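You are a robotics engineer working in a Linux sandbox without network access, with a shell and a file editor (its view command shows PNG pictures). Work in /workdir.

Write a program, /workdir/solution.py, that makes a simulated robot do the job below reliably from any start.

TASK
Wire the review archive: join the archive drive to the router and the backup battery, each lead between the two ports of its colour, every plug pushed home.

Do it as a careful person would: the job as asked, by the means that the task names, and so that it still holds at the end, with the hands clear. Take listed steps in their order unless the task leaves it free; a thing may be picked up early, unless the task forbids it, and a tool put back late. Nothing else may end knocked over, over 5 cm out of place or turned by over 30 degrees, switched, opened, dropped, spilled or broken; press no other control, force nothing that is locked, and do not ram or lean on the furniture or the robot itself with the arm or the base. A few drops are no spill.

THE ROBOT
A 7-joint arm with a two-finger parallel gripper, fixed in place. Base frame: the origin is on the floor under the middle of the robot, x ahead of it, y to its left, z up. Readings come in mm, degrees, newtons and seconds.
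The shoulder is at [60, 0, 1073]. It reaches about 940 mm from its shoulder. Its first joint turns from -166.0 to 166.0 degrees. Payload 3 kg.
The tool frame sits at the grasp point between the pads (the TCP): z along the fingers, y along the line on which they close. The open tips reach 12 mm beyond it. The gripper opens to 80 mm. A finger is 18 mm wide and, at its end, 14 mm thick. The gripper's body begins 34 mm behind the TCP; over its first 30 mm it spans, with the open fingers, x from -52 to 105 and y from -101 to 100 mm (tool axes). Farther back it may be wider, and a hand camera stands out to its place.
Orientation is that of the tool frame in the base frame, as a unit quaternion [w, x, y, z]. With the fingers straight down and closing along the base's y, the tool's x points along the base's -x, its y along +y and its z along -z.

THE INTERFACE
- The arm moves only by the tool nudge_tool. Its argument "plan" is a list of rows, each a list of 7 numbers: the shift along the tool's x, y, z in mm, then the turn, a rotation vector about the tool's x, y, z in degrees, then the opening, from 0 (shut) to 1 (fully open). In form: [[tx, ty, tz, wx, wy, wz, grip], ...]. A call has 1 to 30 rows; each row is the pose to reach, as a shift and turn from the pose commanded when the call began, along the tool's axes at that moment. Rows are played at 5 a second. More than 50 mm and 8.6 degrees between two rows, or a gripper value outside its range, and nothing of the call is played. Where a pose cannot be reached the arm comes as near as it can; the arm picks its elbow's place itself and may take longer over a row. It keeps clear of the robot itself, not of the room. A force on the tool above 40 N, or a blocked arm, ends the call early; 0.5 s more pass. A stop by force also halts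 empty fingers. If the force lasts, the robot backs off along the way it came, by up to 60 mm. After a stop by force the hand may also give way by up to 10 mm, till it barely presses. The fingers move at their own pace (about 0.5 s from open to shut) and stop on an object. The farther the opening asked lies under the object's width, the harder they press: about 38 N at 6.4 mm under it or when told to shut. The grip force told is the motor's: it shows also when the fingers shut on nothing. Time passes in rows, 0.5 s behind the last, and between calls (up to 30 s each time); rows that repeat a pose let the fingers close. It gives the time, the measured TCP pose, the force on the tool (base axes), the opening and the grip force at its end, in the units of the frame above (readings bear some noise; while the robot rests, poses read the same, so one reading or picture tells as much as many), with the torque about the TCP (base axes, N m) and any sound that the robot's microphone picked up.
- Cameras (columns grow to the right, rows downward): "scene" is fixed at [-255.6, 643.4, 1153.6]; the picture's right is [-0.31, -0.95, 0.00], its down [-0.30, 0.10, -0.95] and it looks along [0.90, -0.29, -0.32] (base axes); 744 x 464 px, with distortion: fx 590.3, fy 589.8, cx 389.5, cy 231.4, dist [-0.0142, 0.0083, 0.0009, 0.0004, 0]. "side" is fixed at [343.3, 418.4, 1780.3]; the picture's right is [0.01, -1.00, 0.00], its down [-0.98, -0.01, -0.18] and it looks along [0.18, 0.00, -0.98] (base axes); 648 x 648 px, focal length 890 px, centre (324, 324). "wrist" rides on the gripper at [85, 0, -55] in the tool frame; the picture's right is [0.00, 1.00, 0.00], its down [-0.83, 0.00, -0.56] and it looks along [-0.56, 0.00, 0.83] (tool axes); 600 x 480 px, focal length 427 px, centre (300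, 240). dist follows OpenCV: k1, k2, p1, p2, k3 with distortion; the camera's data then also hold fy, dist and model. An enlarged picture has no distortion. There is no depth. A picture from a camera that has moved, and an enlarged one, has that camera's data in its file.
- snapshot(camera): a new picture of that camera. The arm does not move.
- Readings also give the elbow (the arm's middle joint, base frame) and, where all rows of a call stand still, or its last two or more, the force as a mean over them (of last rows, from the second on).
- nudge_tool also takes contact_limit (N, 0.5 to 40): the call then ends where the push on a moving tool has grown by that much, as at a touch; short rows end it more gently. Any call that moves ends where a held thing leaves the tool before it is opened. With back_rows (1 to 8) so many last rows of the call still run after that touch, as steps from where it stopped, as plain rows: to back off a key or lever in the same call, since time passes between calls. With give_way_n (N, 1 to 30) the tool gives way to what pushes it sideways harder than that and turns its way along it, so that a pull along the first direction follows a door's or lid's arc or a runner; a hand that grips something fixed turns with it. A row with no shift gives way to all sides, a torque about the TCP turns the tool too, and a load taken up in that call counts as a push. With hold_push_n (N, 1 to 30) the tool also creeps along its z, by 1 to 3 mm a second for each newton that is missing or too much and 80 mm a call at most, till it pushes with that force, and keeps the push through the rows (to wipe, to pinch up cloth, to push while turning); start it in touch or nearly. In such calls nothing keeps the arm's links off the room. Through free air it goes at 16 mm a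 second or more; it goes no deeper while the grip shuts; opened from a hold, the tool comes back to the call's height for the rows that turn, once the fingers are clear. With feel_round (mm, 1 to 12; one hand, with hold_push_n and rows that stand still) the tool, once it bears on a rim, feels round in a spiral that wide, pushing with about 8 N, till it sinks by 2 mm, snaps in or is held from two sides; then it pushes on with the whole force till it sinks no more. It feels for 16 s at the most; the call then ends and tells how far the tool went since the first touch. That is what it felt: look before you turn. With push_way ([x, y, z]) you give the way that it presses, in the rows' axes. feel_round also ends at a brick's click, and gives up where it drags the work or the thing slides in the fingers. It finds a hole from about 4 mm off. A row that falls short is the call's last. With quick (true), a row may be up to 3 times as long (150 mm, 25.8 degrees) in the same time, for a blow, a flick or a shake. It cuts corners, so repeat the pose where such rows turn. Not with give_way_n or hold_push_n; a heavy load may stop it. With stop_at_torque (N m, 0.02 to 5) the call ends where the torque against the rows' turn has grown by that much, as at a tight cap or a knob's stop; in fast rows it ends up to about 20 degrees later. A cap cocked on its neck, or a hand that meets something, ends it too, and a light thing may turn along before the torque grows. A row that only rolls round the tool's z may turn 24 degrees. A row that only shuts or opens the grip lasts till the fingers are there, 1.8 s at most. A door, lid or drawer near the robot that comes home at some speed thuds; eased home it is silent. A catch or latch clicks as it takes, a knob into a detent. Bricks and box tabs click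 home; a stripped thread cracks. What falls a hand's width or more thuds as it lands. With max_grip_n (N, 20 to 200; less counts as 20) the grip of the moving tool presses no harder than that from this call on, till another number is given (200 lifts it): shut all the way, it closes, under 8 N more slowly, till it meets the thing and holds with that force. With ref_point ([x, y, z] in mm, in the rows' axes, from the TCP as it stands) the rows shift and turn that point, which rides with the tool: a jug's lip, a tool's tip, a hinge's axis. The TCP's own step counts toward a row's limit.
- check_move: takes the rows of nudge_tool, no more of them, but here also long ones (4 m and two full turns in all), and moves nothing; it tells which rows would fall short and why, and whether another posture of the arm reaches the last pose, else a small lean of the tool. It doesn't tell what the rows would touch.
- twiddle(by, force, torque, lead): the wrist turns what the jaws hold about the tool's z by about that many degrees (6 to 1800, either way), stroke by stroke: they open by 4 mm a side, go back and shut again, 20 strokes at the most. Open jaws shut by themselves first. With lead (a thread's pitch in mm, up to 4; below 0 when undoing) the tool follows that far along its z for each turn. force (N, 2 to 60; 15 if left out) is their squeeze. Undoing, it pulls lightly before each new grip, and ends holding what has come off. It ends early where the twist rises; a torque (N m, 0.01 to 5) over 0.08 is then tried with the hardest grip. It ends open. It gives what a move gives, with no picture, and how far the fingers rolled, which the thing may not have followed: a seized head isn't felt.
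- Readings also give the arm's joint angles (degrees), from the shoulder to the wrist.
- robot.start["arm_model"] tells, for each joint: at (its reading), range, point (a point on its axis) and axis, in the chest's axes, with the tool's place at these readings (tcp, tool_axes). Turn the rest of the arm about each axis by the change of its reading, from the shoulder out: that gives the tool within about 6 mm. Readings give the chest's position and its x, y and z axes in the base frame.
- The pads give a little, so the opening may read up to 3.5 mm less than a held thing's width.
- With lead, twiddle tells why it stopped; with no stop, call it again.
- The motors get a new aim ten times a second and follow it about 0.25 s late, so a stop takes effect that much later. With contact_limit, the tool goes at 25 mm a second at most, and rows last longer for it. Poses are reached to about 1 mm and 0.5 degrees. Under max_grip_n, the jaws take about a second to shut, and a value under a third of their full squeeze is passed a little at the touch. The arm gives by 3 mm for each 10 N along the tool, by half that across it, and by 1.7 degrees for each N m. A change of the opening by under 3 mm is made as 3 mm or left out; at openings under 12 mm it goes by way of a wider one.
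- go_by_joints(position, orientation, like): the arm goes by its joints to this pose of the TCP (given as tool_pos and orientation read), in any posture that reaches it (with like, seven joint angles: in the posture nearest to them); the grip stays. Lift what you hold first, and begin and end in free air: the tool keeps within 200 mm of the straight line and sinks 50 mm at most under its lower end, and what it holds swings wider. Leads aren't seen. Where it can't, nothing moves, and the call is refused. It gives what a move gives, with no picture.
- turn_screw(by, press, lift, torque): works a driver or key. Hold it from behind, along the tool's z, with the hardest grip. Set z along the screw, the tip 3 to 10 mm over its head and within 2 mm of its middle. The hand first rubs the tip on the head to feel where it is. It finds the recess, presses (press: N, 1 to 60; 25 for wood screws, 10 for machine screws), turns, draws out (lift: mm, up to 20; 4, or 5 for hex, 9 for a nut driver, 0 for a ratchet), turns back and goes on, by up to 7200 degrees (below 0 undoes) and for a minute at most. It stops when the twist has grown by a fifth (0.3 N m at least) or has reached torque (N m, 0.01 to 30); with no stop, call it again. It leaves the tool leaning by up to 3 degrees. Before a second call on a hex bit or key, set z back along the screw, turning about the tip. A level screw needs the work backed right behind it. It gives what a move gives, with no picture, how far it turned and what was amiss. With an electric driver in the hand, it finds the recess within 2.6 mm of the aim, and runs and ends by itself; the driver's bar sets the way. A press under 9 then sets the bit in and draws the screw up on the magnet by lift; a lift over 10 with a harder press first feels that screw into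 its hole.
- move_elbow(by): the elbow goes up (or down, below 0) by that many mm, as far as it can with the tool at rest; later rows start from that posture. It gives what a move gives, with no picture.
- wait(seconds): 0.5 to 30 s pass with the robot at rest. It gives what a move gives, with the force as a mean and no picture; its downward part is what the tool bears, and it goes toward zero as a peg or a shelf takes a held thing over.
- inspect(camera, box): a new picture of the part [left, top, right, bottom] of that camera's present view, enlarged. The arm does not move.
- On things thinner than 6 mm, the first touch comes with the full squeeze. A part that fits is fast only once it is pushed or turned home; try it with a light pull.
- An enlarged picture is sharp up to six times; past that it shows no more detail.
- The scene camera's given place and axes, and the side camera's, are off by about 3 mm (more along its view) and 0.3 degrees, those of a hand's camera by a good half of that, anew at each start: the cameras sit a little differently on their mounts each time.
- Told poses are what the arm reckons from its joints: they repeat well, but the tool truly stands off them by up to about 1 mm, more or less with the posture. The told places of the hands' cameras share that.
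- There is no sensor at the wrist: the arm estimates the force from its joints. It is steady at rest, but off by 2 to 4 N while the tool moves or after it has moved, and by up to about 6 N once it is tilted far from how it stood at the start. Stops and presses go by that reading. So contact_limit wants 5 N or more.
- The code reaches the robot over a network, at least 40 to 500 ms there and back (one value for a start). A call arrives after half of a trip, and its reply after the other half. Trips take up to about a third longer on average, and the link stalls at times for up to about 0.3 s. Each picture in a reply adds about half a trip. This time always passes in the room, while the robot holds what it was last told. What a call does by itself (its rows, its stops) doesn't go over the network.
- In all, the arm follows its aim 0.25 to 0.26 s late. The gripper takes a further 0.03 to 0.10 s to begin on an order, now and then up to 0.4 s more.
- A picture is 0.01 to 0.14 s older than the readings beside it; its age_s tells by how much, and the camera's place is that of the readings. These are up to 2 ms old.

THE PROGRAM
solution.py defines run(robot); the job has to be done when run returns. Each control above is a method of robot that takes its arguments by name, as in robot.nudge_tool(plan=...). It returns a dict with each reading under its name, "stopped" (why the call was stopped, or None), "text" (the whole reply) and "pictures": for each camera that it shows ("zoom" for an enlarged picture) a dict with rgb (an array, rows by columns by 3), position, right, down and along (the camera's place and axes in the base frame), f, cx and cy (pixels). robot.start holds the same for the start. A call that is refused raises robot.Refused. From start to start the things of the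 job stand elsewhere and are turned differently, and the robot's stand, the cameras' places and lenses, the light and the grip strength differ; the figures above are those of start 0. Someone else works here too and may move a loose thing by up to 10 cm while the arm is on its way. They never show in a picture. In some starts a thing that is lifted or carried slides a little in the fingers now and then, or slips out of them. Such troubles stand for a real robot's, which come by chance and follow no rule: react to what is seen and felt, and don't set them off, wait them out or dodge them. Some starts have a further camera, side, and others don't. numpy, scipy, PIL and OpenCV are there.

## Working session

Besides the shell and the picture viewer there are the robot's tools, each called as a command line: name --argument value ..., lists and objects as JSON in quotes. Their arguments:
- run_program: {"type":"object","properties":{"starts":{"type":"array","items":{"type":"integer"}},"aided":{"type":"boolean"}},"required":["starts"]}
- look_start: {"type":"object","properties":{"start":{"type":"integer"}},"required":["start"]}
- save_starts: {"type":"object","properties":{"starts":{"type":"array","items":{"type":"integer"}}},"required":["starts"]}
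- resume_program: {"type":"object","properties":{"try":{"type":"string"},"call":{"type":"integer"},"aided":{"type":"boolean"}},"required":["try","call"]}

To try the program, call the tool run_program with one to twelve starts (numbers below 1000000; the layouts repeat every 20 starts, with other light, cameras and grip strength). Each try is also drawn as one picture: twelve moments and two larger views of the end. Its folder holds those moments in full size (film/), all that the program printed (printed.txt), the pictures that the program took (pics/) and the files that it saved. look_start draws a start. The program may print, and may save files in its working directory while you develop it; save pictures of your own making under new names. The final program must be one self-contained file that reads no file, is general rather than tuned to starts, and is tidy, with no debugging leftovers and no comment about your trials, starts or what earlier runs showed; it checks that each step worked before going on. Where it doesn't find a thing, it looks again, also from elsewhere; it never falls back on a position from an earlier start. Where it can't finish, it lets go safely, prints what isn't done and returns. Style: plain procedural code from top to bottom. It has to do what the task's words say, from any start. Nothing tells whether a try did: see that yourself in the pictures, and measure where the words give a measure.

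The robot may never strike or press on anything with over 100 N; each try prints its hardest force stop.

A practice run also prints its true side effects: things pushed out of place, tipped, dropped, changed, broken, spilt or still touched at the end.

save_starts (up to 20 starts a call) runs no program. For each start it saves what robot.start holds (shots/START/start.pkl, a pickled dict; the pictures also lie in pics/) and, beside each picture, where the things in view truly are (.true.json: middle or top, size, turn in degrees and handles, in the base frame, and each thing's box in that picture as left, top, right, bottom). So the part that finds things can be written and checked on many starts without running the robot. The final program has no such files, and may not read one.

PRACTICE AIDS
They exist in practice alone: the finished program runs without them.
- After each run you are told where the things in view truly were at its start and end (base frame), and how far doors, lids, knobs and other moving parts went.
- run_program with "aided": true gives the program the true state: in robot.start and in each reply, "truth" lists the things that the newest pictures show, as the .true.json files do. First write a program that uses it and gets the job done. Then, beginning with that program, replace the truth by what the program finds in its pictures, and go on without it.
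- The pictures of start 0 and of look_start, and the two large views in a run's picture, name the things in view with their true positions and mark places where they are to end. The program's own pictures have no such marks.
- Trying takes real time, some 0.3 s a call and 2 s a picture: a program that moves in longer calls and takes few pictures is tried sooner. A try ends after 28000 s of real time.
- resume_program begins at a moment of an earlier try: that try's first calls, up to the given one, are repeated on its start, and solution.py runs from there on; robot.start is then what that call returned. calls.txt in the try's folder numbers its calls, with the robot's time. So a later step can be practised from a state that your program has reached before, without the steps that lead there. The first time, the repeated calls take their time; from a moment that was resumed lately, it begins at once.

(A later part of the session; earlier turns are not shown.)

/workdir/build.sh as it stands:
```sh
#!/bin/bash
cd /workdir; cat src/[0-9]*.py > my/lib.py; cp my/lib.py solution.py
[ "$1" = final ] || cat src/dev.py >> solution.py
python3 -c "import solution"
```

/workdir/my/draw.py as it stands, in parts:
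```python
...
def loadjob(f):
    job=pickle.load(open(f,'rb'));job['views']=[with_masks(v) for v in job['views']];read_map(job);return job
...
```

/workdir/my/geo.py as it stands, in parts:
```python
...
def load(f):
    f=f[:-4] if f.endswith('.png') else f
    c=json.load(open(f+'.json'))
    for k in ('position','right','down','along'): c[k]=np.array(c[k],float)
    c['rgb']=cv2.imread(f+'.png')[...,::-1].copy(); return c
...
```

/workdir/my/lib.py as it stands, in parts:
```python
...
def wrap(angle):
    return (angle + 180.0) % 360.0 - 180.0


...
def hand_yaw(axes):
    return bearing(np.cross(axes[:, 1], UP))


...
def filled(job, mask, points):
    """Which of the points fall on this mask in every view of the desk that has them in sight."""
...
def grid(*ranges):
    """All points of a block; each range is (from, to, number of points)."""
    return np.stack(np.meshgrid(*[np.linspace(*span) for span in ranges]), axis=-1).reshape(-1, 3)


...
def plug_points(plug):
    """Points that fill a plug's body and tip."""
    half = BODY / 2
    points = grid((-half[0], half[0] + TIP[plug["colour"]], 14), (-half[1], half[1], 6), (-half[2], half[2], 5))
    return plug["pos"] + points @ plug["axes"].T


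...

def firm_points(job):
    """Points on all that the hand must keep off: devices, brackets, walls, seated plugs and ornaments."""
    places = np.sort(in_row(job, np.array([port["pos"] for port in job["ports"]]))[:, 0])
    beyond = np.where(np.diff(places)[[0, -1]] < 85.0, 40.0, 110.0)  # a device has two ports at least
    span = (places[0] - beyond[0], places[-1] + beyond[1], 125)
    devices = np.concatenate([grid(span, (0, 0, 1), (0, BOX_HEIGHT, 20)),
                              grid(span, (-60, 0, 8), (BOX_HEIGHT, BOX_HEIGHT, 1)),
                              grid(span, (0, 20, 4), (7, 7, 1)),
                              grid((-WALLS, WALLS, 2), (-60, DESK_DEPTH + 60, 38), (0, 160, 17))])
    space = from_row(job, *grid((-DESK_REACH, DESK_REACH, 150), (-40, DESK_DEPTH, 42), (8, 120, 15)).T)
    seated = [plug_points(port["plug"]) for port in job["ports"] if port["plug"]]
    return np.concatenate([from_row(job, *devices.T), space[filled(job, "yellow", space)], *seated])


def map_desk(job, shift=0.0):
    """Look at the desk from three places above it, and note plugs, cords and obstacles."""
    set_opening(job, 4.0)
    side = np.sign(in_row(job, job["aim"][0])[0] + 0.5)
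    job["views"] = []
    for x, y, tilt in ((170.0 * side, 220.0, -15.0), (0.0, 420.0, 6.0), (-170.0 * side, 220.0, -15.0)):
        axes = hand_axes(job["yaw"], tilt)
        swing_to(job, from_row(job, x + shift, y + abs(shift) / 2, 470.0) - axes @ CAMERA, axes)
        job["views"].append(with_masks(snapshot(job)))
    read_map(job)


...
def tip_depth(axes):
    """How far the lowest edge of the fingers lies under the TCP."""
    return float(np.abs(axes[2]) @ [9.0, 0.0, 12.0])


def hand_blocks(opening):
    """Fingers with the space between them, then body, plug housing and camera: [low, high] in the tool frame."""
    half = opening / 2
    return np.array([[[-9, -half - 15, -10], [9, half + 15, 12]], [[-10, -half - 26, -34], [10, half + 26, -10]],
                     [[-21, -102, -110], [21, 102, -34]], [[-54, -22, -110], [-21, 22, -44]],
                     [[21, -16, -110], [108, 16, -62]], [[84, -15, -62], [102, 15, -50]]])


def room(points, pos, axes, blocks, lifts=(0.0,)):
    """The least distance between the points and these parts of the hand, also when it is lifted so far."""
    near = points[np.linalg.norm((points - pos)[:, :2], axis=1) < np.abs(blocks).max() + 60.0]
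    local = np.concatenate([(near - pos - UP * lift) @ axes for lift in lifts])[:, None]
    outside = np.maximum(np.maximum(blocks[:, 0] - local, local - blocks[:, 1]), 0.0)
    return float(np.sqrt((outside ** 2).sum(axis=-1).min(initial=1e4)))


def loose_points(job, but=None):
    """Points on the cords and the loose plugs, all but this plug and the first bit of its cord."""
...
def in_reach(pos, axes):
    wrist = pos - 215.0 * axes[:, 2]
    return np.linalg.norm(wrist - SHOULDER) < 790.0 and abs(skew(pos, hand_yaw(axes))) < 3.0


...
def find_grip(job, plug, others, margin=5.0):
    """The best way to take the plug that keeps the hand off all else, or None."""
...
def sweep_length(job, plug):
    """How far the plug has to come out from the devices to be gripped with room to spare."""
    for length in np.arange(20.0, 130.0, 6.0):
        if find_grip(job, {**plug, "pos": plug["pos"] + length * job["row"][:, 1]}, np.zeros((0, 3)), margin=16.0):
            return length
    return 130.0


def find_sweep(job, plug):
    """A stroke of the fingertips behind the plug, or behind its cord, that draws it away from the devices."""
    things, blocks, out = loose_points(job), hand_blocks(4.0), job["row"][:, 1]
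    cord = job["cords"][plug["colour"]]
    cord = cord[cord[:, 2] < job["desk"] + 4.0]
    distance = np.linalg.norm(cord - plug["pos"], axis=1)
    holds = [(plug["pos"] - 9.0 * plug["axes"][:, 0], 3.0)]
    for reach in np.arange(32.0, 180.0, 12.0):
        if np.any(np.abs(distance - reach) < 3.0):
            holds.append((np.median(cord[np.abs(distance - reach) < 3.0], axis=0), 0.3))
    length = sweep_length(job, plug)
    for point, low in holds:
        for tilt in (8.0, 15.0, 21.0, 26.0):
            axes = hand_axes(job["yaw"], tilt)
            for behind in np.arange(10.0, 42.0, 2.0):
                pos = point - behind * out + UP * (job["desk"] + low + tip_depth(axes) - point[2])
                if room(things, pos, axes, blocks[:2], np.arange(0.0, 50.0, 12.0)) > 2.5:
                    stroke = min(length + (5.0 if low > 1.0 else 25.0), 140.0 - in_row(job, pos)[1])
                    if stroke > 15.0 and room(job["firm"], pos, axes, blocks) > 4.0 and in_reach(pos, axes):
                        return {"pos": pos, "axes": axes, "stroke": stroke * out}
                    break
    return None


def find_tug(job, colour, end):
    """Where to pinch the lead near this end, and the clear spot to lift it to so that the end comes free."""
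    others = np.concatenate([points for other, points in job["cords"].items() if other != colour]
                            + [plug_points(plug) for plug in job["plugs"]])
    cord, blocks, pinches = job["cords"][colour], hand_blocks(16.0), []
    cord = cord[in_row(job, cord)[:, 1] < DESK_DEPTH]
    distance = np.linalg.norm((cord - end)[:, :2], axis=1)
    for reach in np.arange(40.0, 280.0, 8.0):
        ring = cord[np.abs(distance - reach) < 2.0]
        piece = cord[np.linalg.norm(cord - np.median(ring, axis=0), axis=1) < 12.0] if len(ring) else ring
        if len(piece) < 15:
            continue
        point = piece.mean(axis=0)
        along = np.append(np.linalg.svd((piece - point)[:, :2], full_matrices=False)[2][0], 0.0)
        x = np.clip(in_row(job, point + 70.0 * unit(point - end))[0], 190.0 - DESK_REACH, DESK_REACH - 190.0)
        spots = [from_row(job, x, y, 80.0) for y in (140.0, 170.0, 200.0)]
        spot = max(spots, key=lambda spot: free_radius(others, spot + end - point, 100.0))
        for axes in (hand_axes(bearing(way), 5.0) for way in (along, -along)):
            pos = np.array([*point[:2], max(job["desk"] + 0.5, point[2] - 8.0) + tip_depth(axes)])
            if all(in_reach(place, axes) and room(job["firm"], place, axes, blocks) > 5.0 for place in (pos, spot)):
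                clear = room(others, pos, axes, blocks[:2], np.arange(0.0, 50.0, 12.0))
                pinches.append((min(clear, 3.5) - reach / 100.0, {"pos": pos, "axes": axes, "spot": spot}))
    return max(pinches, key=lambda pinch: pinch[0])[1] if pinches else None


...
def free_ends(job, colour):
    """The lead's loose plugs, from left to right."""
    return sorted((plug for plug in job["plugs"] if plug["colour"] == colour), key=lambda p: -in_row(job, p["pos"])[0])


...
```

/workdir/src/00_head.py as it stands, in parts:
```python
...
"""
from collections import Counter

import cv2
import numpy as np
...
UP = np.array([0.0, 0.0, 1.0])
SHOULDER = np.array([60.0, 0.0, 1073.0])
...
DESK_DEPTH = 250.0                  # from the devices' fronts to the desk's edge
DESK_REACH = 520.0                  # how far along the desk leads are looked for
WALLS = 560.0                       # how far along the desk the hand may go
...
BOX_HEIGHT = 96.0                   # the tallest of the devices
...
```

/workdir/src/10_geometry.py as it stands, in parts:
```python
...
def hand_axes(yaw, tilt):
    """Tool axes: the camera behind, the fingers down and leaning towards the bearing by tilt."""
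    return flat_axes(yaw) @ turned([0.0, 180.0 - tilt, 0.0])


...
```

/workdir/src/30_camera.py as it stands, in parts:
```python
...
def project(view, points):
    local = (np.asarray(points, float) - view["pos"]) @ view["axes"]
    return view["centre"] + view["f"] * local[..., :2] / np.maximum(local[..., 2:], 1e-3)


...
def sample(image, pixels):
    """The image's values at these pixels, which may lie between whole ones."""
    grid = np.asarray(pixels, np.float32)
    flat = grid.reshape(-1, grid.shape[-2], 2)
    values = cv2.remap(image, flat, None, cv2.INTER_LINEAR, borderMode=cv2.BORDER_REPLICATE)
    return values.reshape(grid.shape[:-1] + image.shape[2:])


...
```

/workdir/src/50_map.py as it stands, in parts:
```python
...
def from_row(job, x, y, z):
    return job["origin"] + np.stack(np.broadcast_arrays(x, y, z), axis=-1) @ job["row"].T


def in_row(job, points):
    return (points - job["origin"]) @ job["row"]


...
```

View /workdir/runs/033_start3018/film.png

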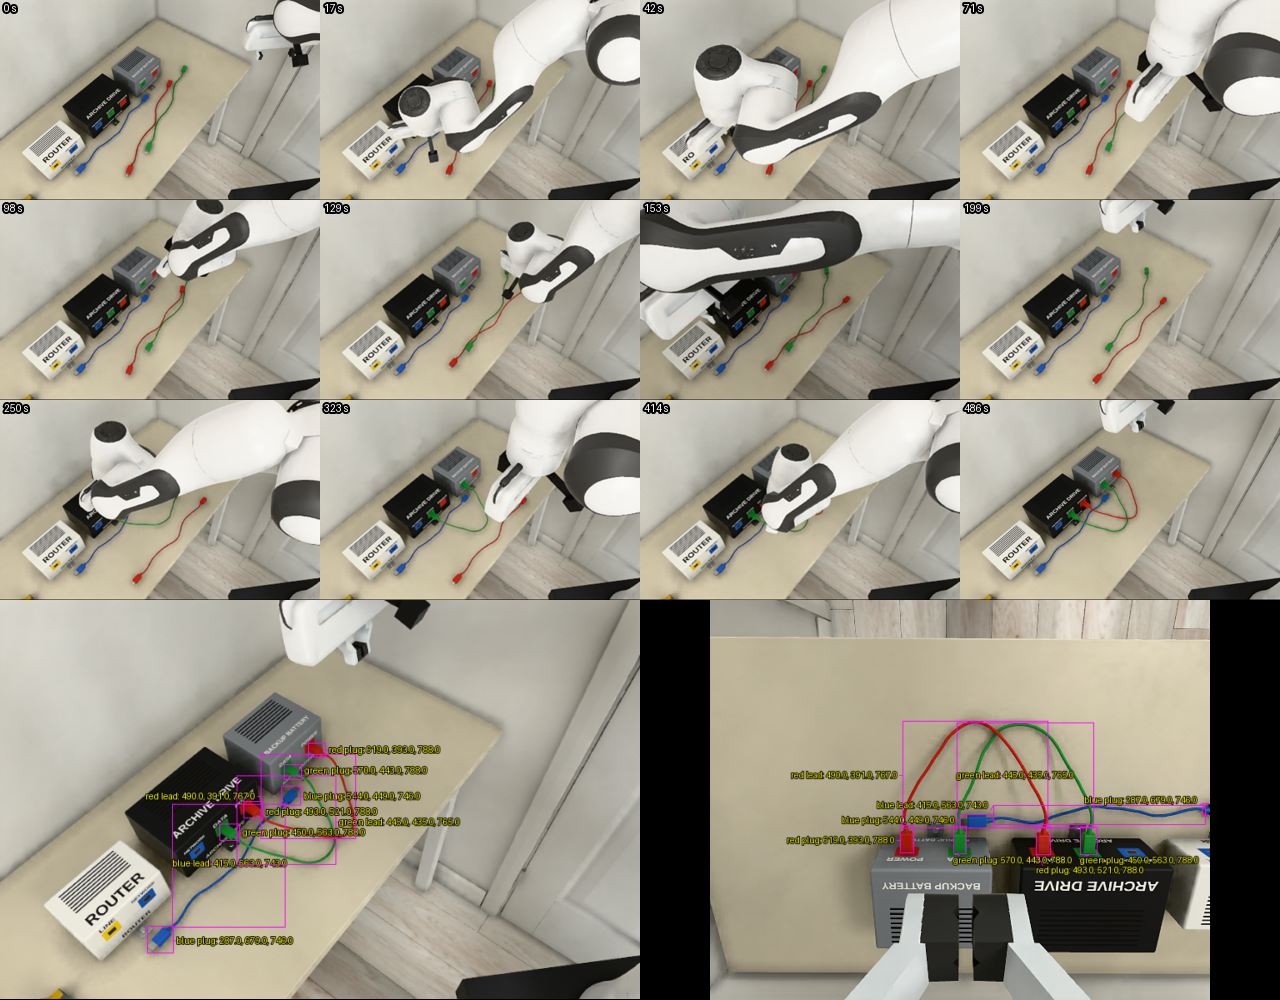

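```bash
cd /workdir && cat > my/t9.py <<'EOF'
import sys; sys.path.insert(0,'/workdir/my')
from draw import *
np.set_printoptions(precision=1,suppress=True,linewidth=200,legacy='1.25')
job=loadjob(sys.argv[1])
for plug in free_ends(job,'blue'):
    print('plug',in_row(job,plug['pos']),'grip',find_grip(job,plug,np.zeros((0,3))),'len',sweep_length(job,plug),'sweep',find_sweep(job,plug))
    things, blocks, out = loose_points(job), hand_blocks(4.0), job["row"][:, 1]
    cord = job["cords"][plug["colour"]]; cord = cord[cord[:, 2] < job["desk"] + 4.0]
    distance = np.linalg.norm(cord - plug["pos"], axis=1)
    holds = [(plug["pos"] - 9.0 * plug["axes"][:, 0], 3.0)]
    for reach in np.arange(32.0, 180.0, 12.0):
        if np.any(np.abs(distance - reach) < 3.0): holds.append((np.median(cord[np.abs(distance - reach) < 3.0], axis=0), 0.3))
    for point,low in holds:
        s=''
        for tilt in (8.0, 15.0, 21.0, 26.0,31.0):
            axes = hand_axes(job["yaw"], tilt)
            for behind in np.arange(10.0, 42.0, 2.0):
                pos = point - behind * out + UP * (job["desk"] + low + tip_depth(axes) - point[2])
                if room(things, pos, axes, blocks[:2], np.arange(0.0, 50.0, 12.0)) > 2.5:
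                    s+=' | t%d b%d firm %.1f reach %d'%(tilt,behind,room(job["firm"], pos, axes, blocks),np.linalg.norm(pos-215*axes[:,2]-SHOULDER));break
        print('  ',in_row(job,point),s)
EOF
python3 my/t9.py runs/033_start3018/map02.pkl; grep -v '^     ' runs/022_start18/log.txt | head -12 | cut -c1-170; grep -h ^mount runs/022_start18/log.txt runs/010_start18/log.txt| cut -c1-80
```

```text
plug [196.   46.6   6.5] grip None len 80.0 sweep {'pos': array([407.6, 570.3, 756.3]), 'axes': array([[-0.6, -0.7,  0.3],
       [-0.6,  0.7,  0.3],
       [-0.4,  0. , -0.9]]), 'stroke': array([-72.2, -72.7,   0. ])}
   [187.1  45.9   6.5]  | t8 b22 firm 0.0 reach 712 | t15 b20 firm 0.0 reach 688 | t21 b20 firm 0.0 reach 671 | t26 b20 firm 0.0 reach 657 | t31 b20 firm 0.4 reach 644
   [164.2  45.1   2. ]  | t8 b18 firm 0.0 reach 700 | t15 b18 firm 0.0 reach 678 | t21 b18 firm 0.0 reach 660 | t26 b18 firm 0.0 reach 646 | t31 b18 firm 0.0 reach 633
   [152.2  42.8   2. ]  | t8 b18 firm 0.0 reach 697 | t15 b16 firm 0.0 reach 673 | t21 b16 firm 0.0 reach 655 | t26 b14 firm 0.0 reach 639 | t31 b14 firm 0.0 reach 626
   [140.5  38.6   2. ]  | t8 b16 firm 0.0 reach 695 | t15 b14 firm 0.0 reach 670 | t21 b14 firm 0.0 reach 652 | t26 b12 firm 0.0 reach 636 | t31 b12 firm 0.0 reach 623
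   [129.   35.8   2. ]  | t8 b14 firm 0.0 reach 691 | t15 b12 firm 0.0 reach 666 | t21 b12 firm 0.0 reach 648 | t26 b10 firm 0.0 reach 632 | t31 b10 firm 0.0 reach 619
   [116.6  34.8   2. ]  | t8 b12 firm 0.0 reach 686 | t15 b12 firm 0.0 reach 663 | t21 b10 firm 0.0 reach 642 | t26 b10 firm 0.0 reach 628 | t31 b10 firm 0.0 reach 615
   [105.1  35.6   2. ]  | t8 b14 firm 0.0 reach 683 | t15 b12 firm 0.0 reach 658 | t21 b12 firm 0.0 reach 639 | t26 b10 firm 0.0 reach 623 | t31 b10 firm 0.0 reach 610
   [92.3 39.1  2. ]  | t8 b16 firm 0.0 reach 677 | t15 b16 firm 0.0 reach 654 | t21 b14 firm 0.0 reach 634 | t26 b14 firm 0.0 reach 619 | t31 b12 firm 0.0 reach 604
   [80.5 41.5  2. ]  | t8 b16 firm 0.0 reach 671 | t15 b16 firm 0.0 reach 648 | t21 b14 firm 0.0 reach 627 | t26 b14 firm 0.0 reach 613 | t31 b12 firm 0.0 reach 598
   [68.2 43.5  2. ]  | t8 b16 firm 0.0 reach 666 | t15 b14 firm 0.0 reach 641 | t21 b12 firm 0.0 reach 620 | t26 b12 firm 0.3 reach 605 | t31 b10 firm 2.0 reach 590
   [56.  45.2  2. ]  | t8 b14 firm 0.0 reach 659 | t15 b14 firm 0.0 reach 635 | t21 b12 firm 0.0 reach 615 | t26 b12 firm 1.0 reach 600 | t31 b10 firm 2.9 reach 585
   [44.2 45.5  2. ]  | t8 b14 firm 0.0 reach 656 | t15 b12 firm 0.0 reach 630 | t21 b12 firm 0.0 reach 611 | t26 b10 firm 2.4 reach 594 | t31 b10 firm 3.0 reach 581
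   [32.3 47.5  2. ]  | t8 b14 firm 0.0 reach 651 | t15 b14 firm 0.0 reach 627 | t21 b12 firm 1.1 reach 606 | t26 b10 firm 4.4 reach 589 | t31 b10 firm 4.5 reach 576
   [20. 48.  2.]  | t8 b16 firm 0.0 reach 649 | t15 b16 firm 0.0 reach 626 | t21 b14 firm 0.0 reach 604 | t26 b14 firm 1.3 reach 589 | t31 b12 firm 3.3 reach 574
plug [-143.    26.8    6.5] grip None len 92.0 sweep None
   [-134.    27.5    6.5]  | t8 b24 firm 0.0 reach 661 | t15 b22 firm 0.0 reach 635 | t21 b22 firm 0.0 reach 615 | t26 b20 firm 0.0 reach 597 | t31 b20 firm 0.0 reach 583
   [-111.4   29.     2. ]  | t8 b22 firm 0.0 reach 658 | t15 b22 firm 0.0 reach 634 | t21 b22 firm 0.0 reach 614 | t26 b22 firm 0.0 reach 598 | t31 b22 firm 0.0 reach 584
   [-99.6  28.    2. ]  | t8 b16 firm 0.0 reach 654 | t15 b16 firm 0.0 reach 629 | t21 b14 firm 0.0 reach 607 | t26 b12 firm 0.0 reach 590 | t31 b12 firm 0.0 reach 576
   [-87.5  25.8   2. ]  | t8 b16 firm 0.0 reach 656 | t15 b14 firm 0.0 reach 630 | t21 b14 firm 0.0 reach 610 | t26 b12 firm 0.0 reach 593 | t31 b12 firm 0.0 reach 578
   [-75.1  24.    2. ]  | t8 b14 firm 0.0 reach 657 | t15 b14 firm 0.0 reach 632 | t21 b12 firm 0.0 reach 611 | t26 b10 firm 0.0 reach 593 | t31 b10 firm 0.0 reach 579
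   [-63.6  22.6   2. ]  | t8 b12 firm 0.0 reach 657 | t15 b12 firm 0.0 reach 633 | t21 b10 firm 0.0 reach 611 | t26 b10 firm 0.0 reach 596 | t31 b10 firm 0.0 reach 582
   [-51.1  24.5   2. ]  | t8 b14 firm 0.0 reach 659 | t15 b14 firm 0.0 reach 634 | t21 b12 firm 0.0 reach 612 | t26 b12 firm 0.0 reach 597 | t31 b10 firm 0.0 reach 581
   [-39.1  29.3   2. ]  | t8 b20 firm 0.0 reach 661 | t15 b18 firm 0.0 reach 635 | t21 b16 firm 0.0 reach 613 | t26 b16 firm 0.0 reach 598 | t31 b14 firm 0.0 reach 582
   [-27.3  34.4   2. ]  | t8 b22 firm 0.0 reach 660 | t15 b20 firm 0.0 reach 633 | t21 b18 firm 0.0 reach 612 | t26 b18 firm 0.0 reach 597 | t31 b16 firm 0.0 reach 581
   [-15.4  38.4   2. ]  | t8 b18 firm 0.0 reach 654 | t15 b18 firm 0.0 reach 630 | t21 b16 firm 0.0 reach 608 | t26 b16 firm 0.0 reach 593 | t31 b14 firm 0.0 reach 577
   [-3.7 41.7  2. ]  | t8 b18 firm 0.0 reach 653 | t15 b16 firm 0.0 reach 627 | t21 b16 firm 0.0 reach 607 | t26 b14 firm 0.0 reach 590 | t31 b14 firm 0.0 reach 576
   [ 7.9 45.6  2. ]  | t8 b18 firm 0.0 reach 651 | t15 b16 firm 0.0 reach 625 | t21 b16 firm 0.0 reach 606 | t26 b14 firm 0.3 reach 589 | t31 b14 firm 1.0 reach 575
   [19.8 48.1  2. ]  | t8 b16 firm 0.0 reach 649 | t15 b16 firm 0.0 reach 625 | t21 b14 firm 0.0 reach 604 | t26 b14 firm 1.4 reach 589 | t31 b12 firm 3.4 reach 574
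   [32.2 47.7  2. ]  | t8 b14 firm 0.0 reach 651 | t15 b14 firm 0.0 reach 627 | t21 b12 firm 1.2 reach 606 | t26 b12 firm 2.6 reach 591 | t31 b10 firm 4.6 reach 575
mount [-0.08  0.25 -1.82 -0.33 -0.07 -0.03] desk 739.7 yaw 44.9 z [787.8, 787.6, 787.8, 787.8, 787.7, 787.7, 787.8] y [0.1, 0.1, 0.0, 0.0, -0.1, -0.2, 0.1]
MAP 1 t=60 b(144,27,7)-84 b(-195,46,7)91 g(-3,169,7)107 g(356,57,7)-72 r(258,56,7)-72 r(-101,172,7)107 | in: 
mount [-0.08  0.52 -2.05 -0.32 -0.07 -0.03] desk 740.1 yaw 44.9 z [788.1, 788.0, 788.1, 788.2, 788.1, 788.0, 788.1] y [0.1, 0.1, 0.0, 0.0, -0.1, -0.2, 0.0]
MAP 2 t=89 b(144,27,6)-84 b(-195,47,6)91 g(-3,169,6)107 g(357,56,6)-72 r(-102,172,6)107 r(258,56,6)-68 | in: 
  SWEEP (227,40,15) tilt 21 to (227,121,15) True
MAP 3 t=126 b(-195,46,6)91 b(144,27,6)-84 g(-2,170,6)99 g(355,77,6)-44 r(267,116,6)-64 r(-102,172,6)107 | in: 
  GRIP r(267,116,6)-64 [15.0, 5.0, 6.0, 32.0] op 14.8 [-2.6 -0.  13.6] pitch 15.0
  LAY (279,214,0) -96 True
MAP 4 t=177 b(-194,47,6)95 b(144,27,6)-84 g(-2,170,6)91 g(355,78,6)-52 r(284,215,6)-96 r(-89,162,6)91 | in: 
  GRIP r(-89,162,6)91 [15.0, 2.2, 6.0, 34.0] op 15.2 [-3.3  0.  10.8] pitch 15.0
  LAY (-103,214,0) 89 True
MAP 5 t=229 b(-194,46,6)91 b(144,27,6)-84 g(-2,171,6)95 g(356,78,6)-52 r(275,209,6)-88 r(-102,215,6)91 | in: 
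mount [-0.08  0.25 -1.82 -0.33 -0.07 -0.03] desk 739.7 yaw 44.9 z [787.8, 787.6,
mount [-0.08  0.52 -2.05 -0.32 -0.07 -0.03] desk 740.1 yaw 44.9 z [788.1, 788.0,
mount [ 0.26  0.67 -2.51 -0.25 -0.13 -0.01] desk 740.0 yaw 44.8 z [788.0, 788.1,
```

```bash
cd /workdir && cat > my/t10.py <<'EOF'
import sys; sys.path.insert(0,'/workdir/my')
from draw import *
ims=[]
for f in sys.argv[1:]:
    job=pickle.load(open(f,'rb'))
    s=2.0
    x,y=np.meshgrid(np.arange(330,-330,-1/s),np.arange(-20,70,1/s));P=from_row(job,x,y,2.0)
    v=job['views'][1]
    im=sample(v['rgb'],project(v,P))[...,::-1].copy()
    for p in job['ports']:
        q=in_row(job,p['pos']); cv2.circle(im,(int((330-q[0])*s),int(20*s)),3,(255,0,255),-1)
    for yy in (0,20): cv2.line(im,(0,int((yy+20)*s)),(40,int((yy+20)*s)),(0,0,255),1)
    ims.append(im)
cv2.imwrite('my/br.png',np.vstack(ims))
EOF
python3 my/t10.py runs/033_start3018/map02.pkl runs/033_start3013/map02.pkl runs/033_start3011/map02.pkl runs/032_start3007/map02.pkl
```

```text
(no output)
```

View /workdir/my/br.png

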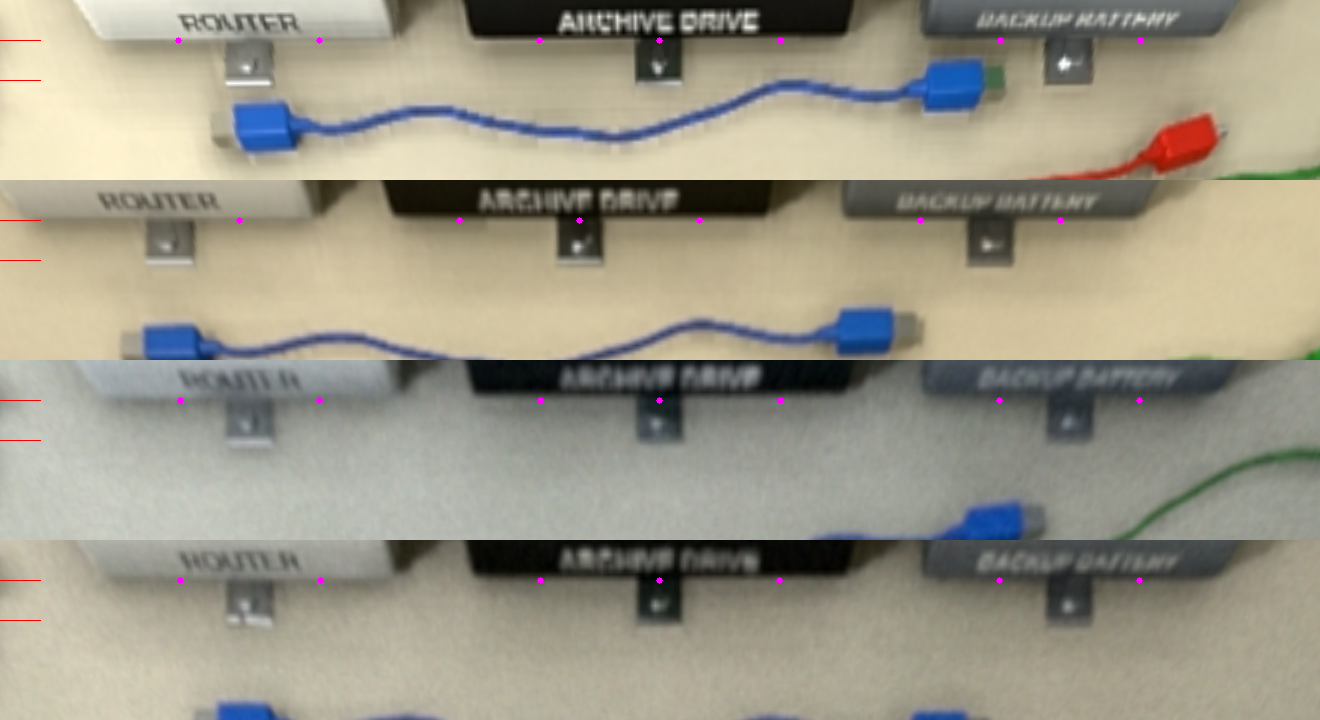

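```bash
cd /workdir && python3 - <<'EOF'
def sub(f,a,b):
    s=open(f).read(); assert s.count(a)==1,(f,a,s.count(a)); open(f,'w').write(s.replace(a,b))
s=open('src/55_survey.py').read()
a=s.index('def firm_points'); b=s.index('def map_desk')
s=s[:a]+'''def firm_points(job):
    """Points on all that the hand must keep off: devices, their brackets, walls, seated plugs and ornaments."""
    places = np.sort(in_row(job, np.array([port["pos"] for port in job["ports"]]))[:, 0])
    devices = np.split(places, np.flatnonzero(np.diff(places) > 85.0) + 1)
    doubts = [0.0 if len(ports) > 1 else 35.0 for ports in devices]  # one port alone is not a device's middle
    span = (places[0] - 40.0 - 2 * doubts[0], places[-1] + 40.0 + 2 * doubts[-1], 125)
    fixed = [grid(span, (0, 0, 1), (0, BOX_HEIGHT, 20)), grid(span, (-60, 0, 8), (BOX_HEIGHT, BOX_HEIGHT, 1)),
             grid((-WALLS, WALLS, 2), (-60, DESK_DEPTH + 60, 38), (0, 160, 17))]
    fixed += [grid((ports.mean() - 13.0 - doubt, ports.mean() + 13.0 + doubt, 15), (0, 22, 5), (7, 7, 1))
              for ports, doubt in zip(devices, doubts)]
    space = from_row(job, *grid((-DESK_REACH, DESK_REACH, 150), (-40, DESK_DEPTH, 42), (8, 120, 15)).T)
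    seated = [plug_points(port["plug"]) for port in job["ports"] if port["plug"]]
    return np.concatenate([from_row(job, *np.concatenate(fixed).T), space[filled(job, "yellow", space)], *seated])


'''+s[b:]
open('src/55_survey.py','w').write(s)
s=open('src/60_plan.py').read()
a=s.index('def find_sweep'); b=s.index('def find_tug')
s=s[:a]+'''def sweep_holds(job, plug):
    """Points to sweep at, from the plug on along its cord, and how high over the desk the fingertips go there."""
    cord = job["cords"][plug["colour"]]
    cord = cord[cord[:, 2] < job["desk"] + 4.0]
    distance = np.linalg.norm(cord - plug["pos"], axis=1)
    rings = [cord[np.abs(distance - reach) < 3.0] for reach in np.arange(32.0, 180.0, 12.0)]
    on_cord = [(np.median(ring, axis=0), 0.3) for ring in rings if len(ring)]
    return [(plug["pos"] - 9.0 * plug["axes"][:, 0], 3.0), *on_cord]


def find_sweep(job, plug):
    """A stroke of the fingertips behind the plug, or behind its cord, that draws it away from the devices.

    Where the lead lies too near them for that, the hand is turned round and leans with its camera over them.
    """
    things, blocks, out = loose_points(job), hand_blocks(4.0), job["row"][:, 1]
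    holds, length = sweep_holds(job, plug), sweep_length(job, plug)
    upright = [hand_axes(job["yaw"], tilt) for tilt in (8.0, 15.0, 21.0, 26.0)]
    leaning = [hand_axes(job["yaw"] + turn, -37.0) for turn in (180.0, 165.0, 150.0)]
    for stances, margin in ((upright, 4.0), (leaning, 2.0)):
        for (point, low), axes in product(holds, stances):
            for behind in np.arange(10.0, 42.0, 2.0):
                pos = point - behind * out + UP * (job["desk"] + low + tip_depth(axes) - point[2])
                if room(things, pos, axes, blocks[:2], LIFTS) > 2.5:
                    stroke = min(length + (5.0 if low > 1.0 else 25.0), 140.0 - in_row(job, pos)[1])
                    if stroke > 15.0 and room(job["firm"], pos, axes, blocks, LIFTS) > margin and in_reach(pos, axes):
                        return {"pos": pos, "axes": axes, "stroke": stroke * out}
                    break
    return None


'''+s[b:]
s=s.replace('np.arange(0.0, 50.0, 12.0)','LIFTS')
open('src/60_plan.py','w').write(s)
sub('src/00_head.py','from collections import Counter\n','from collections import Counter\nfrom itertools import product\n')
sub('src/00_head.py','LEADS = ','LIFTS = (0.0, 12.0, 24.0, 36.0, 48.0)  # heights at which the hand\'s way down is checked\nLEADS = ')
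EOF
./build.sh; cat > my/t11.py <<'EOF'
import sys; sys.path.insert(0,'/workdir/my')
from draw import *
import lib
np.set_printoptions(precision=1,suppress=True,linewidth=200,legacy='1.25')
src=open('/workdir/my/lib.py').read().replace('((upright, 4.0), (leaning, 2.0))','((leaning, 2.0),)')
L={}; exec(src,L)
def d(job,s): return None if s is None else (in_row(job,s['pos']),round(wrap(hand_yaw(s['axes'])-job['yaw'])),round(np.degrees(np.arccos(-s['axes'][2,2]))))
for f in sys.argv[1:]:
  job=loadjob(f)
  for plug in job['plugs']:
    if not find_grip(job,plug,np.zeros((0,3))):
        print(f[9:],plug['colour'],in_row(job,plug['pos']),d(job,find_sweep(job,plug)),d(job,L['find_sweep'](job,plug)))
EOF
python3 my/t11.py runs/033_start3018/map0[25].pkl runs/033_start3018/map12.pkl runs/03[23]_start30{00,03,06,11,13,16}/map02.pkl
```

```text
start3018/map02.pkl blue [-143.    26.8    6.5] (array([-99.6,  18. ,  15.3]), -180, 37) (array([-99.6,  18. ,  15.3]), -180, 37)
start3018/map02.pkl blue [196.   46.6   6.5] (array([56. , 33.2, 15. ]), 0, 26) (array([164.2,  27.1,  15.3]), -180, 37)
start3018/map02.pkl green [-356.6   56.     6.5] (array([-348. ,   32.6,   16.1]), 0, 8) (array([-348. ,   30.6,   18. ]), 165, 37)
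start3018/map02.pkl red [-256.4   55.8    6.5] (array([-227.1,   40.3,   14.7]), 0, 21) (array([-248.,   33.,   18.]), -180, 37)
start3018/map05.pkl blue [-143.    26.5    6.5] (array([-99.3,  18.5,  15.3]), -180, 37) (array([-99.3,  18.5,  15.3]), -180, 37)
start3018/map05.pkl blue [196.5  46.8   6.5] (array([56.4, 33.5, 15. ]), 0, 26) (array([164.6,  29. ,  15.3]), -180, 37)
start3018/map05.pkl green [-354.    71.4    6.5] (array([-346.8,   40.8,   16.1]), 0, 8) (array([-346.8,   40.8,   18. ]), 165, 37)
start3018/map12.pkl blue [196.2  47.    6.5] (array([43.8, 36.7, 15. ]), 0, 26) (array([164.7,  25.3,  15.3]), -180, 37)
start3018/map12.pkl blue [-142.7   27.3    6.5] None None
start3000/map02.pkl blue [-57.5  99.6   6.5] (array([-48.7,  77.9,  16.1]), 0, 8) (array([-48.7,  77.9,  18. ]), -180, 37)
start3000/map02.pkl blue [274.5  33.3   6.5] (array([161.4,  39.8,  14.7]), 0, 21) (array([172.1,  36.2,  15.3]), -180, 37)
start3000/map02.pkl green [ 3.3 47.8  6.5] (array([-40.1,  40.7,  14.7]), 0, 21) (array([-40.1,  40.7,  15.3]), -180, 37)
start3003/map02.pkl blue [-82.9  88.6   6.5] (array([-73.9,  68.1,  16.1]), 0, 8) (array([-73.9,  68.1,  18. ]), 180, 37)
start3003/map02.pkl blue [254.2  52.1   6.5] (array([210.5,  46.3,  15. ]), 0, 26) (array([210.5,  46.3,  15.3]), 180, 37)
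start3003/map02.pkl green [-281.    37.5    6.5] (array([-141.2,   34.3,   15. ]), 0, 26) (array([-237.3,   27.2,   15.3]), 165, 37)
start3003/map02.pkl green [98.2 65.2  6.5] (array([89.2, 44.4, 17.4]), 0, 21) (array([89.2, 44.4, 18. ]), 180, 37)
start3006/map02.pkl blue [278.5 101.6   6.5] (array([269.6,  80.2,  16.9]), 0, 15) (array([269.6,  80.2,  18. ]), -180, 37)
start3006/map02.pkl blue [-59.   86.    6.5] (array([-50. ,  65.6,  16.1]), 0, 8) (array([-50. ,  65.6,  18. ]), -180, 37)
start3006/map02.pkl green [91.8 30.8  6.5] (array([-70.7,  35.6,  15. ]), 0, 26) (array([47.9, 23.8, 15.3]), -180, 37)
start3006/map02.pkl green [-284.6   71.     6.5] (array([-275.7,   49.9,   16.9]), 0, 15) (array([-275.7,   47.9,   18. ]), 165, 37)
start3011/map02.pkl blue [173.4 107.    6.5] (array([164.4,  86.2,  16.1]), 0, 8) (array([164.4,  86.2,  18. ]), -180, 37)
start3011/map02.pkl blue [-162.7   68.7    6.5] (array([-153.9,   48.2,   16.9]), 0, 15) (array([-153.9,   48.2,   18. ]), -180, 37)
start3011/map02.pkl red [279.9 103.    6.5] (array([271.8,  77. ,  17.4]), 0, 21) (array([271.8,  77. ,  18. ]), -180, 37)
start3013/map02.pkl blue [239.5  67.5   6.5] (array([230.5,  47.2,  16.9]), 0, 15) (array([230.5,  47.2,  18. ]), 180, 37)
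start3013/map02.pkl blue [-100.    59.3    6.5] (array([-91. ,  39.6,  17.4]), 0, 21) (array([-91. ,  39.6,  18. ]), 180, 37)
start3013/map02.pkl red [310.1  99.5   6.5] (array([301.4,  77.6,  16.9]), 0, 15) (array([301.4,  77.6,  18. ]), 180, 37)
start3016/map02.pkl blue [257.9  77.2   6.5] (array([202.4,  54.3,  14.7]), 0, 21) (array([248.9,  56.4,  18. ]), 180, 37)
start3016/map02.pkl blue [-80.7  45.5   6.5] (array([-37.3,  36.7,  15. ]), 0, 26) (array([-71.8,  24.3,  18. ]), 180, 37)
start3016/map02.pkl green [ 6.2 72.1  6.5] (array([-2.8, 52.6, 16.9]), 0, 15) (array([-2.8, 38.6, 18. ]), 180, 37)
```

```bash
cd /workdir && ./build.sh && sed -i 's/((upright, 4.0), (leaning, 2.0))/((leaning, 2.0), (upright, 4.0))/' solution.py && grep -n "leaning, 2.0" solution.py
```

```text
755:    for stances, margin in ((leaning, 2.0), (upright, 4.0)):
```

run_program --starts '[3018,3003,3006,3013,3016]'

```text
start 3018: the program ran to its end; ended at 774 s after 400 calls; force stops 0; side effects: none; picture: runs/034_start3018/film.png
truly, at the start (base frame, mm): blue lead middle [415.0, 563.0, 743.0]; blue plug middle [287.0, 679.0, 746.0], turned 48.0 degrees; blue plug middle [544.0, 449.0, 746.0], turned -132.0 degrees; green lead middle [506.0, 368.0, 743.0]; green plug middle [336.0, 455.0, 746.0], turned 62.0 degrees; green plug middle [674.0, 278.0, 746.0], turned -118.0 degrees; red lead middle [435.0, 438.0, 743.0]; red plug middle [264.0, 523.0, 746.0], turned 63.0 degrees; red plug middle [604.0, 349.0, 746.0], turned -117.0 degrees
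truly, at the end (base frame, mm): blue lead middle [305.0, 580.0, 772.0]; blue plug middle [330.0, 684.0, 789.0], turned -45.0 degrees; blue plug middle [409.0, 607.0, 788.0], turned -45.0 degrees; green lead middle [445.0, 436.0, 765.0]; green plug middle [450.0, 563.0, 788.0], turned -45.0 degrees; green plug middle [570.0, 442.0, 788.0], turned -44.0 degrees; red lead middle [490.0, 390.0, 767.0]; red plug middle [492.0, 520.0, 788.0], turned -44.0 degrees; red plug middle [619.0, 393.0, 788.0], turned -45.0 degrees; medium star middle [186.0, 818.0, 779.0], turned -45.0 degrees; large star middle [142.0, 862.0, 790.0], turned -45.0 degrees

start 3003: the program ran to its end; ended at 862 s after 361 calls; force stops 0; side effects: none; picture: runs/034_start3003/film.png
truly, at the start (base frame, mm): blue lead middle [454.0, 547.0, 743.0]; blue plug middle [348.0, 683.0, 746.0], turned 39.0 degrees; blue plug middle [563.0, 414.0, 746.0], turned -141.0 degrees; green lead middle [596.0, 437.0, 743.0]; green plug middle [451.0, 561.0, 746.0], turned 49.0 degrees; green plug middle [739.0, 312.0, 746.0], turned -131.0 degrees; red lead middle [492.0, 389.0, 743.0]; red plug middle [383.0, 545.0, 746.0], turned 34.0 degrees; red plug middle [598.0, 230.0, 746.0], turned -146.0 degrees; medium star middle [292.0, 783.0, 779.0], turned -45.0 degrees
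truly, at the end (base frame, mm): blue lead middle [412.0, 545.0, 768.0]; blue plug middle [437.0, 649.0, 787.0], turned -45.0 degrees; blue plug middle [515.0, 571.0, 788.0], turned -45.0 degrees; green lead middle [551.0, 400.0, 765.0]; green plug middle [556.0, 527.0, 788.0], turned -44.0 degrees; green plug middle [676.0, 407.0, 788.0], turned -45.0 degrees; red lead middle [596.0, 355.0, 766.0]; red plug middle [598.0, 484.0, 788.0], turned -45.0 degrees; red plug middle [726.0, 358.0, 788.0], turned -45.0 degrees; medium star middle [292.0, 783.0, 779.0], turned -45.0 degrees; large star middle [248.0, 827.0, 790.0], turned -45.0 degrees

start 3006: the program ran to its end; ended at 792 s after 374 calls; force stops 0; side effects: none; picture: runs/034_start3006/film.png
truly, at the start (base frame, mm): blue lead middle [463.0, 519.0, 743.0]; blue plug middle [330.0, 628.0, 746.0], turned 54.0 degrees; blue plug middle [584.0, 396.0, 746.0], turned -139.0 degrees; green lead middle [635.0, 398.0, 743.0]; green plug middle [514.0, 546.0, 746.0], turned 39.0 degrees; green plug middle [753.0, 249.0, 746.0], turned -141.0 degrees; red lead middle [400.0, 452.0, 743.0]; red plug middle [255.0, 575.0, 746.0], turned 49.0 degrees; red plug middle [543.0, 325.0, 746.0], turned -131.0 degrees
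truly, at the end (base frame, mm): blue lead middle [447.0, 511.0, 769.0]; blue plug middle [472.0, 614.0, 787.0], turned -45.0 degrees; blue plug middle [550.0, 536.0, 788.0], turned -45.0 degrees; green lead middle [586.0, 365.0, 764.0]; green plug middle [591.0, 492.0, 788.0], turned -45.0 degrees; green plug middle [712.0, 372.0, 788.0], turned -45.0 degrees; red lead middle [631.0, 320.0, 766.0]; red plug middle [633.0, 449.0, 787.0], turned -45.0 degrees; red plug middle [761.0, 323.0, 788.0], turned -45.0 degrees; medium star middle [328.0, 747.0, 779.0], turned -45.0 degrees; large star middle [284.0, 791.0, 790.0], turned -45.0 degrees

start 3013: the program ran to its end; ended at 716 s after 368 calls; force stops 0; side effects: none; picture: runs/034_start3013/film.png
truly, at the start (base frame, mm): blue lead middle [716.0, 9.0, 743.0]; blue plug middle [712.0, 182.0, 746.0], turned 1.0 degrees; blue plug middle [721.0, -163.0, 746.0], turned -179.0 degrees; green lead middle [684.0, -216.0, 743.0]; green plug middle [654.0, -28.0, 746.0], turned 9.0 degrees; green plug middle [712.0, -404.0, 746.0], turned -171.0 degrees; red lead middle [633.0, 67.0, 743.0]; red plug middle [680.0, 251.0, 746.0], turned -15.0 degrees; red plug middle [582.0, -117.0, 746.0], turned 165.0 degrees
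truly, at the end (base frame, mm): blue lead middle [677.0, 95.0, 768.0]; blue plug middle [768.0, 150.0, 787.0], turned -90.0 degrees; blue plug middle [768.0, 40.0, 788.0], turned -90.0 degrees; green lead middle [673.0, -106.0, 765.0]; green plug middle [766.0, -20.0, 788.0], turned -90.0 degrees; green plug middle [766.0, -190.0, 788.0], turned -90.0 degrees; red lead middle [672.0, -170.0, 766.0]; red plug middle [765.0, -80.0, 787.0], turned -90.0 degrees; red plug middle [766.0, -260.0, 788.0], turned -90.0 degrees; medium star middle [760.0, 347.0, 779.0], turned -90.0 degrees

start 3016: the program ran to its end; ended at 990 s after 491 calls; force stops 0; side effects: none; picture: runs/034_start3016/film.png
truly, at the start (base frame, mm): blue lead middle [318.0, 485.0, 743.0]; blue plug middle [186.0, 595.0, 746.0], turned 51.0 degrees; blue plug middle [452.0, 376.0, 746.0], turned -129.0 degrees; green lead middle [515.0, 300.0, 743.0]; green plug middle [369.0, 421.0, 746.0], turned 44.0 degrees; green plug middle [677.0, 202.0, 746.0], turned -117.0 degrees; red lead middle [387.0, 322.0, 743.0]; red plug middle [240.0, 444.0, 746.0], turned 50.0 degrees; red plug middle [533.0, 199.0, 746.0], turned -130.0 degrees; medium star middle [151.0, 712.0, 779.0], turned -45.0 degrees
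truly, at the end (base frame, mm): blue lead middle [270.0, 475.0, 768.0]; blue plug middle [296.0, 578.0, 787.0], turned -45.0 degrees; blue plug middle [374.0, 501.0, 788.0], turned -45.0 degrees; green lead middle [418.0, 323.0, 764.0]; green plug middle [415.0, 456.0, 787.0], turned -44.0 degrees; green plug middle [535.0, 337.0, 787.0], turned -45.0 degrees; red lead middle [451.0, 295.0, 769.0]; red plug middle [458.0, 414.0, 788.0], turned -43.0 degrees; red plug middle [583.0, 287.0, 788.0], turned -48.0 degrees; medium star middle [151.0, 712.0, 779.0], turned -45.0 degrees; large star middle [107.0, 756.0, 790.0], turned -45.0 degrees
```

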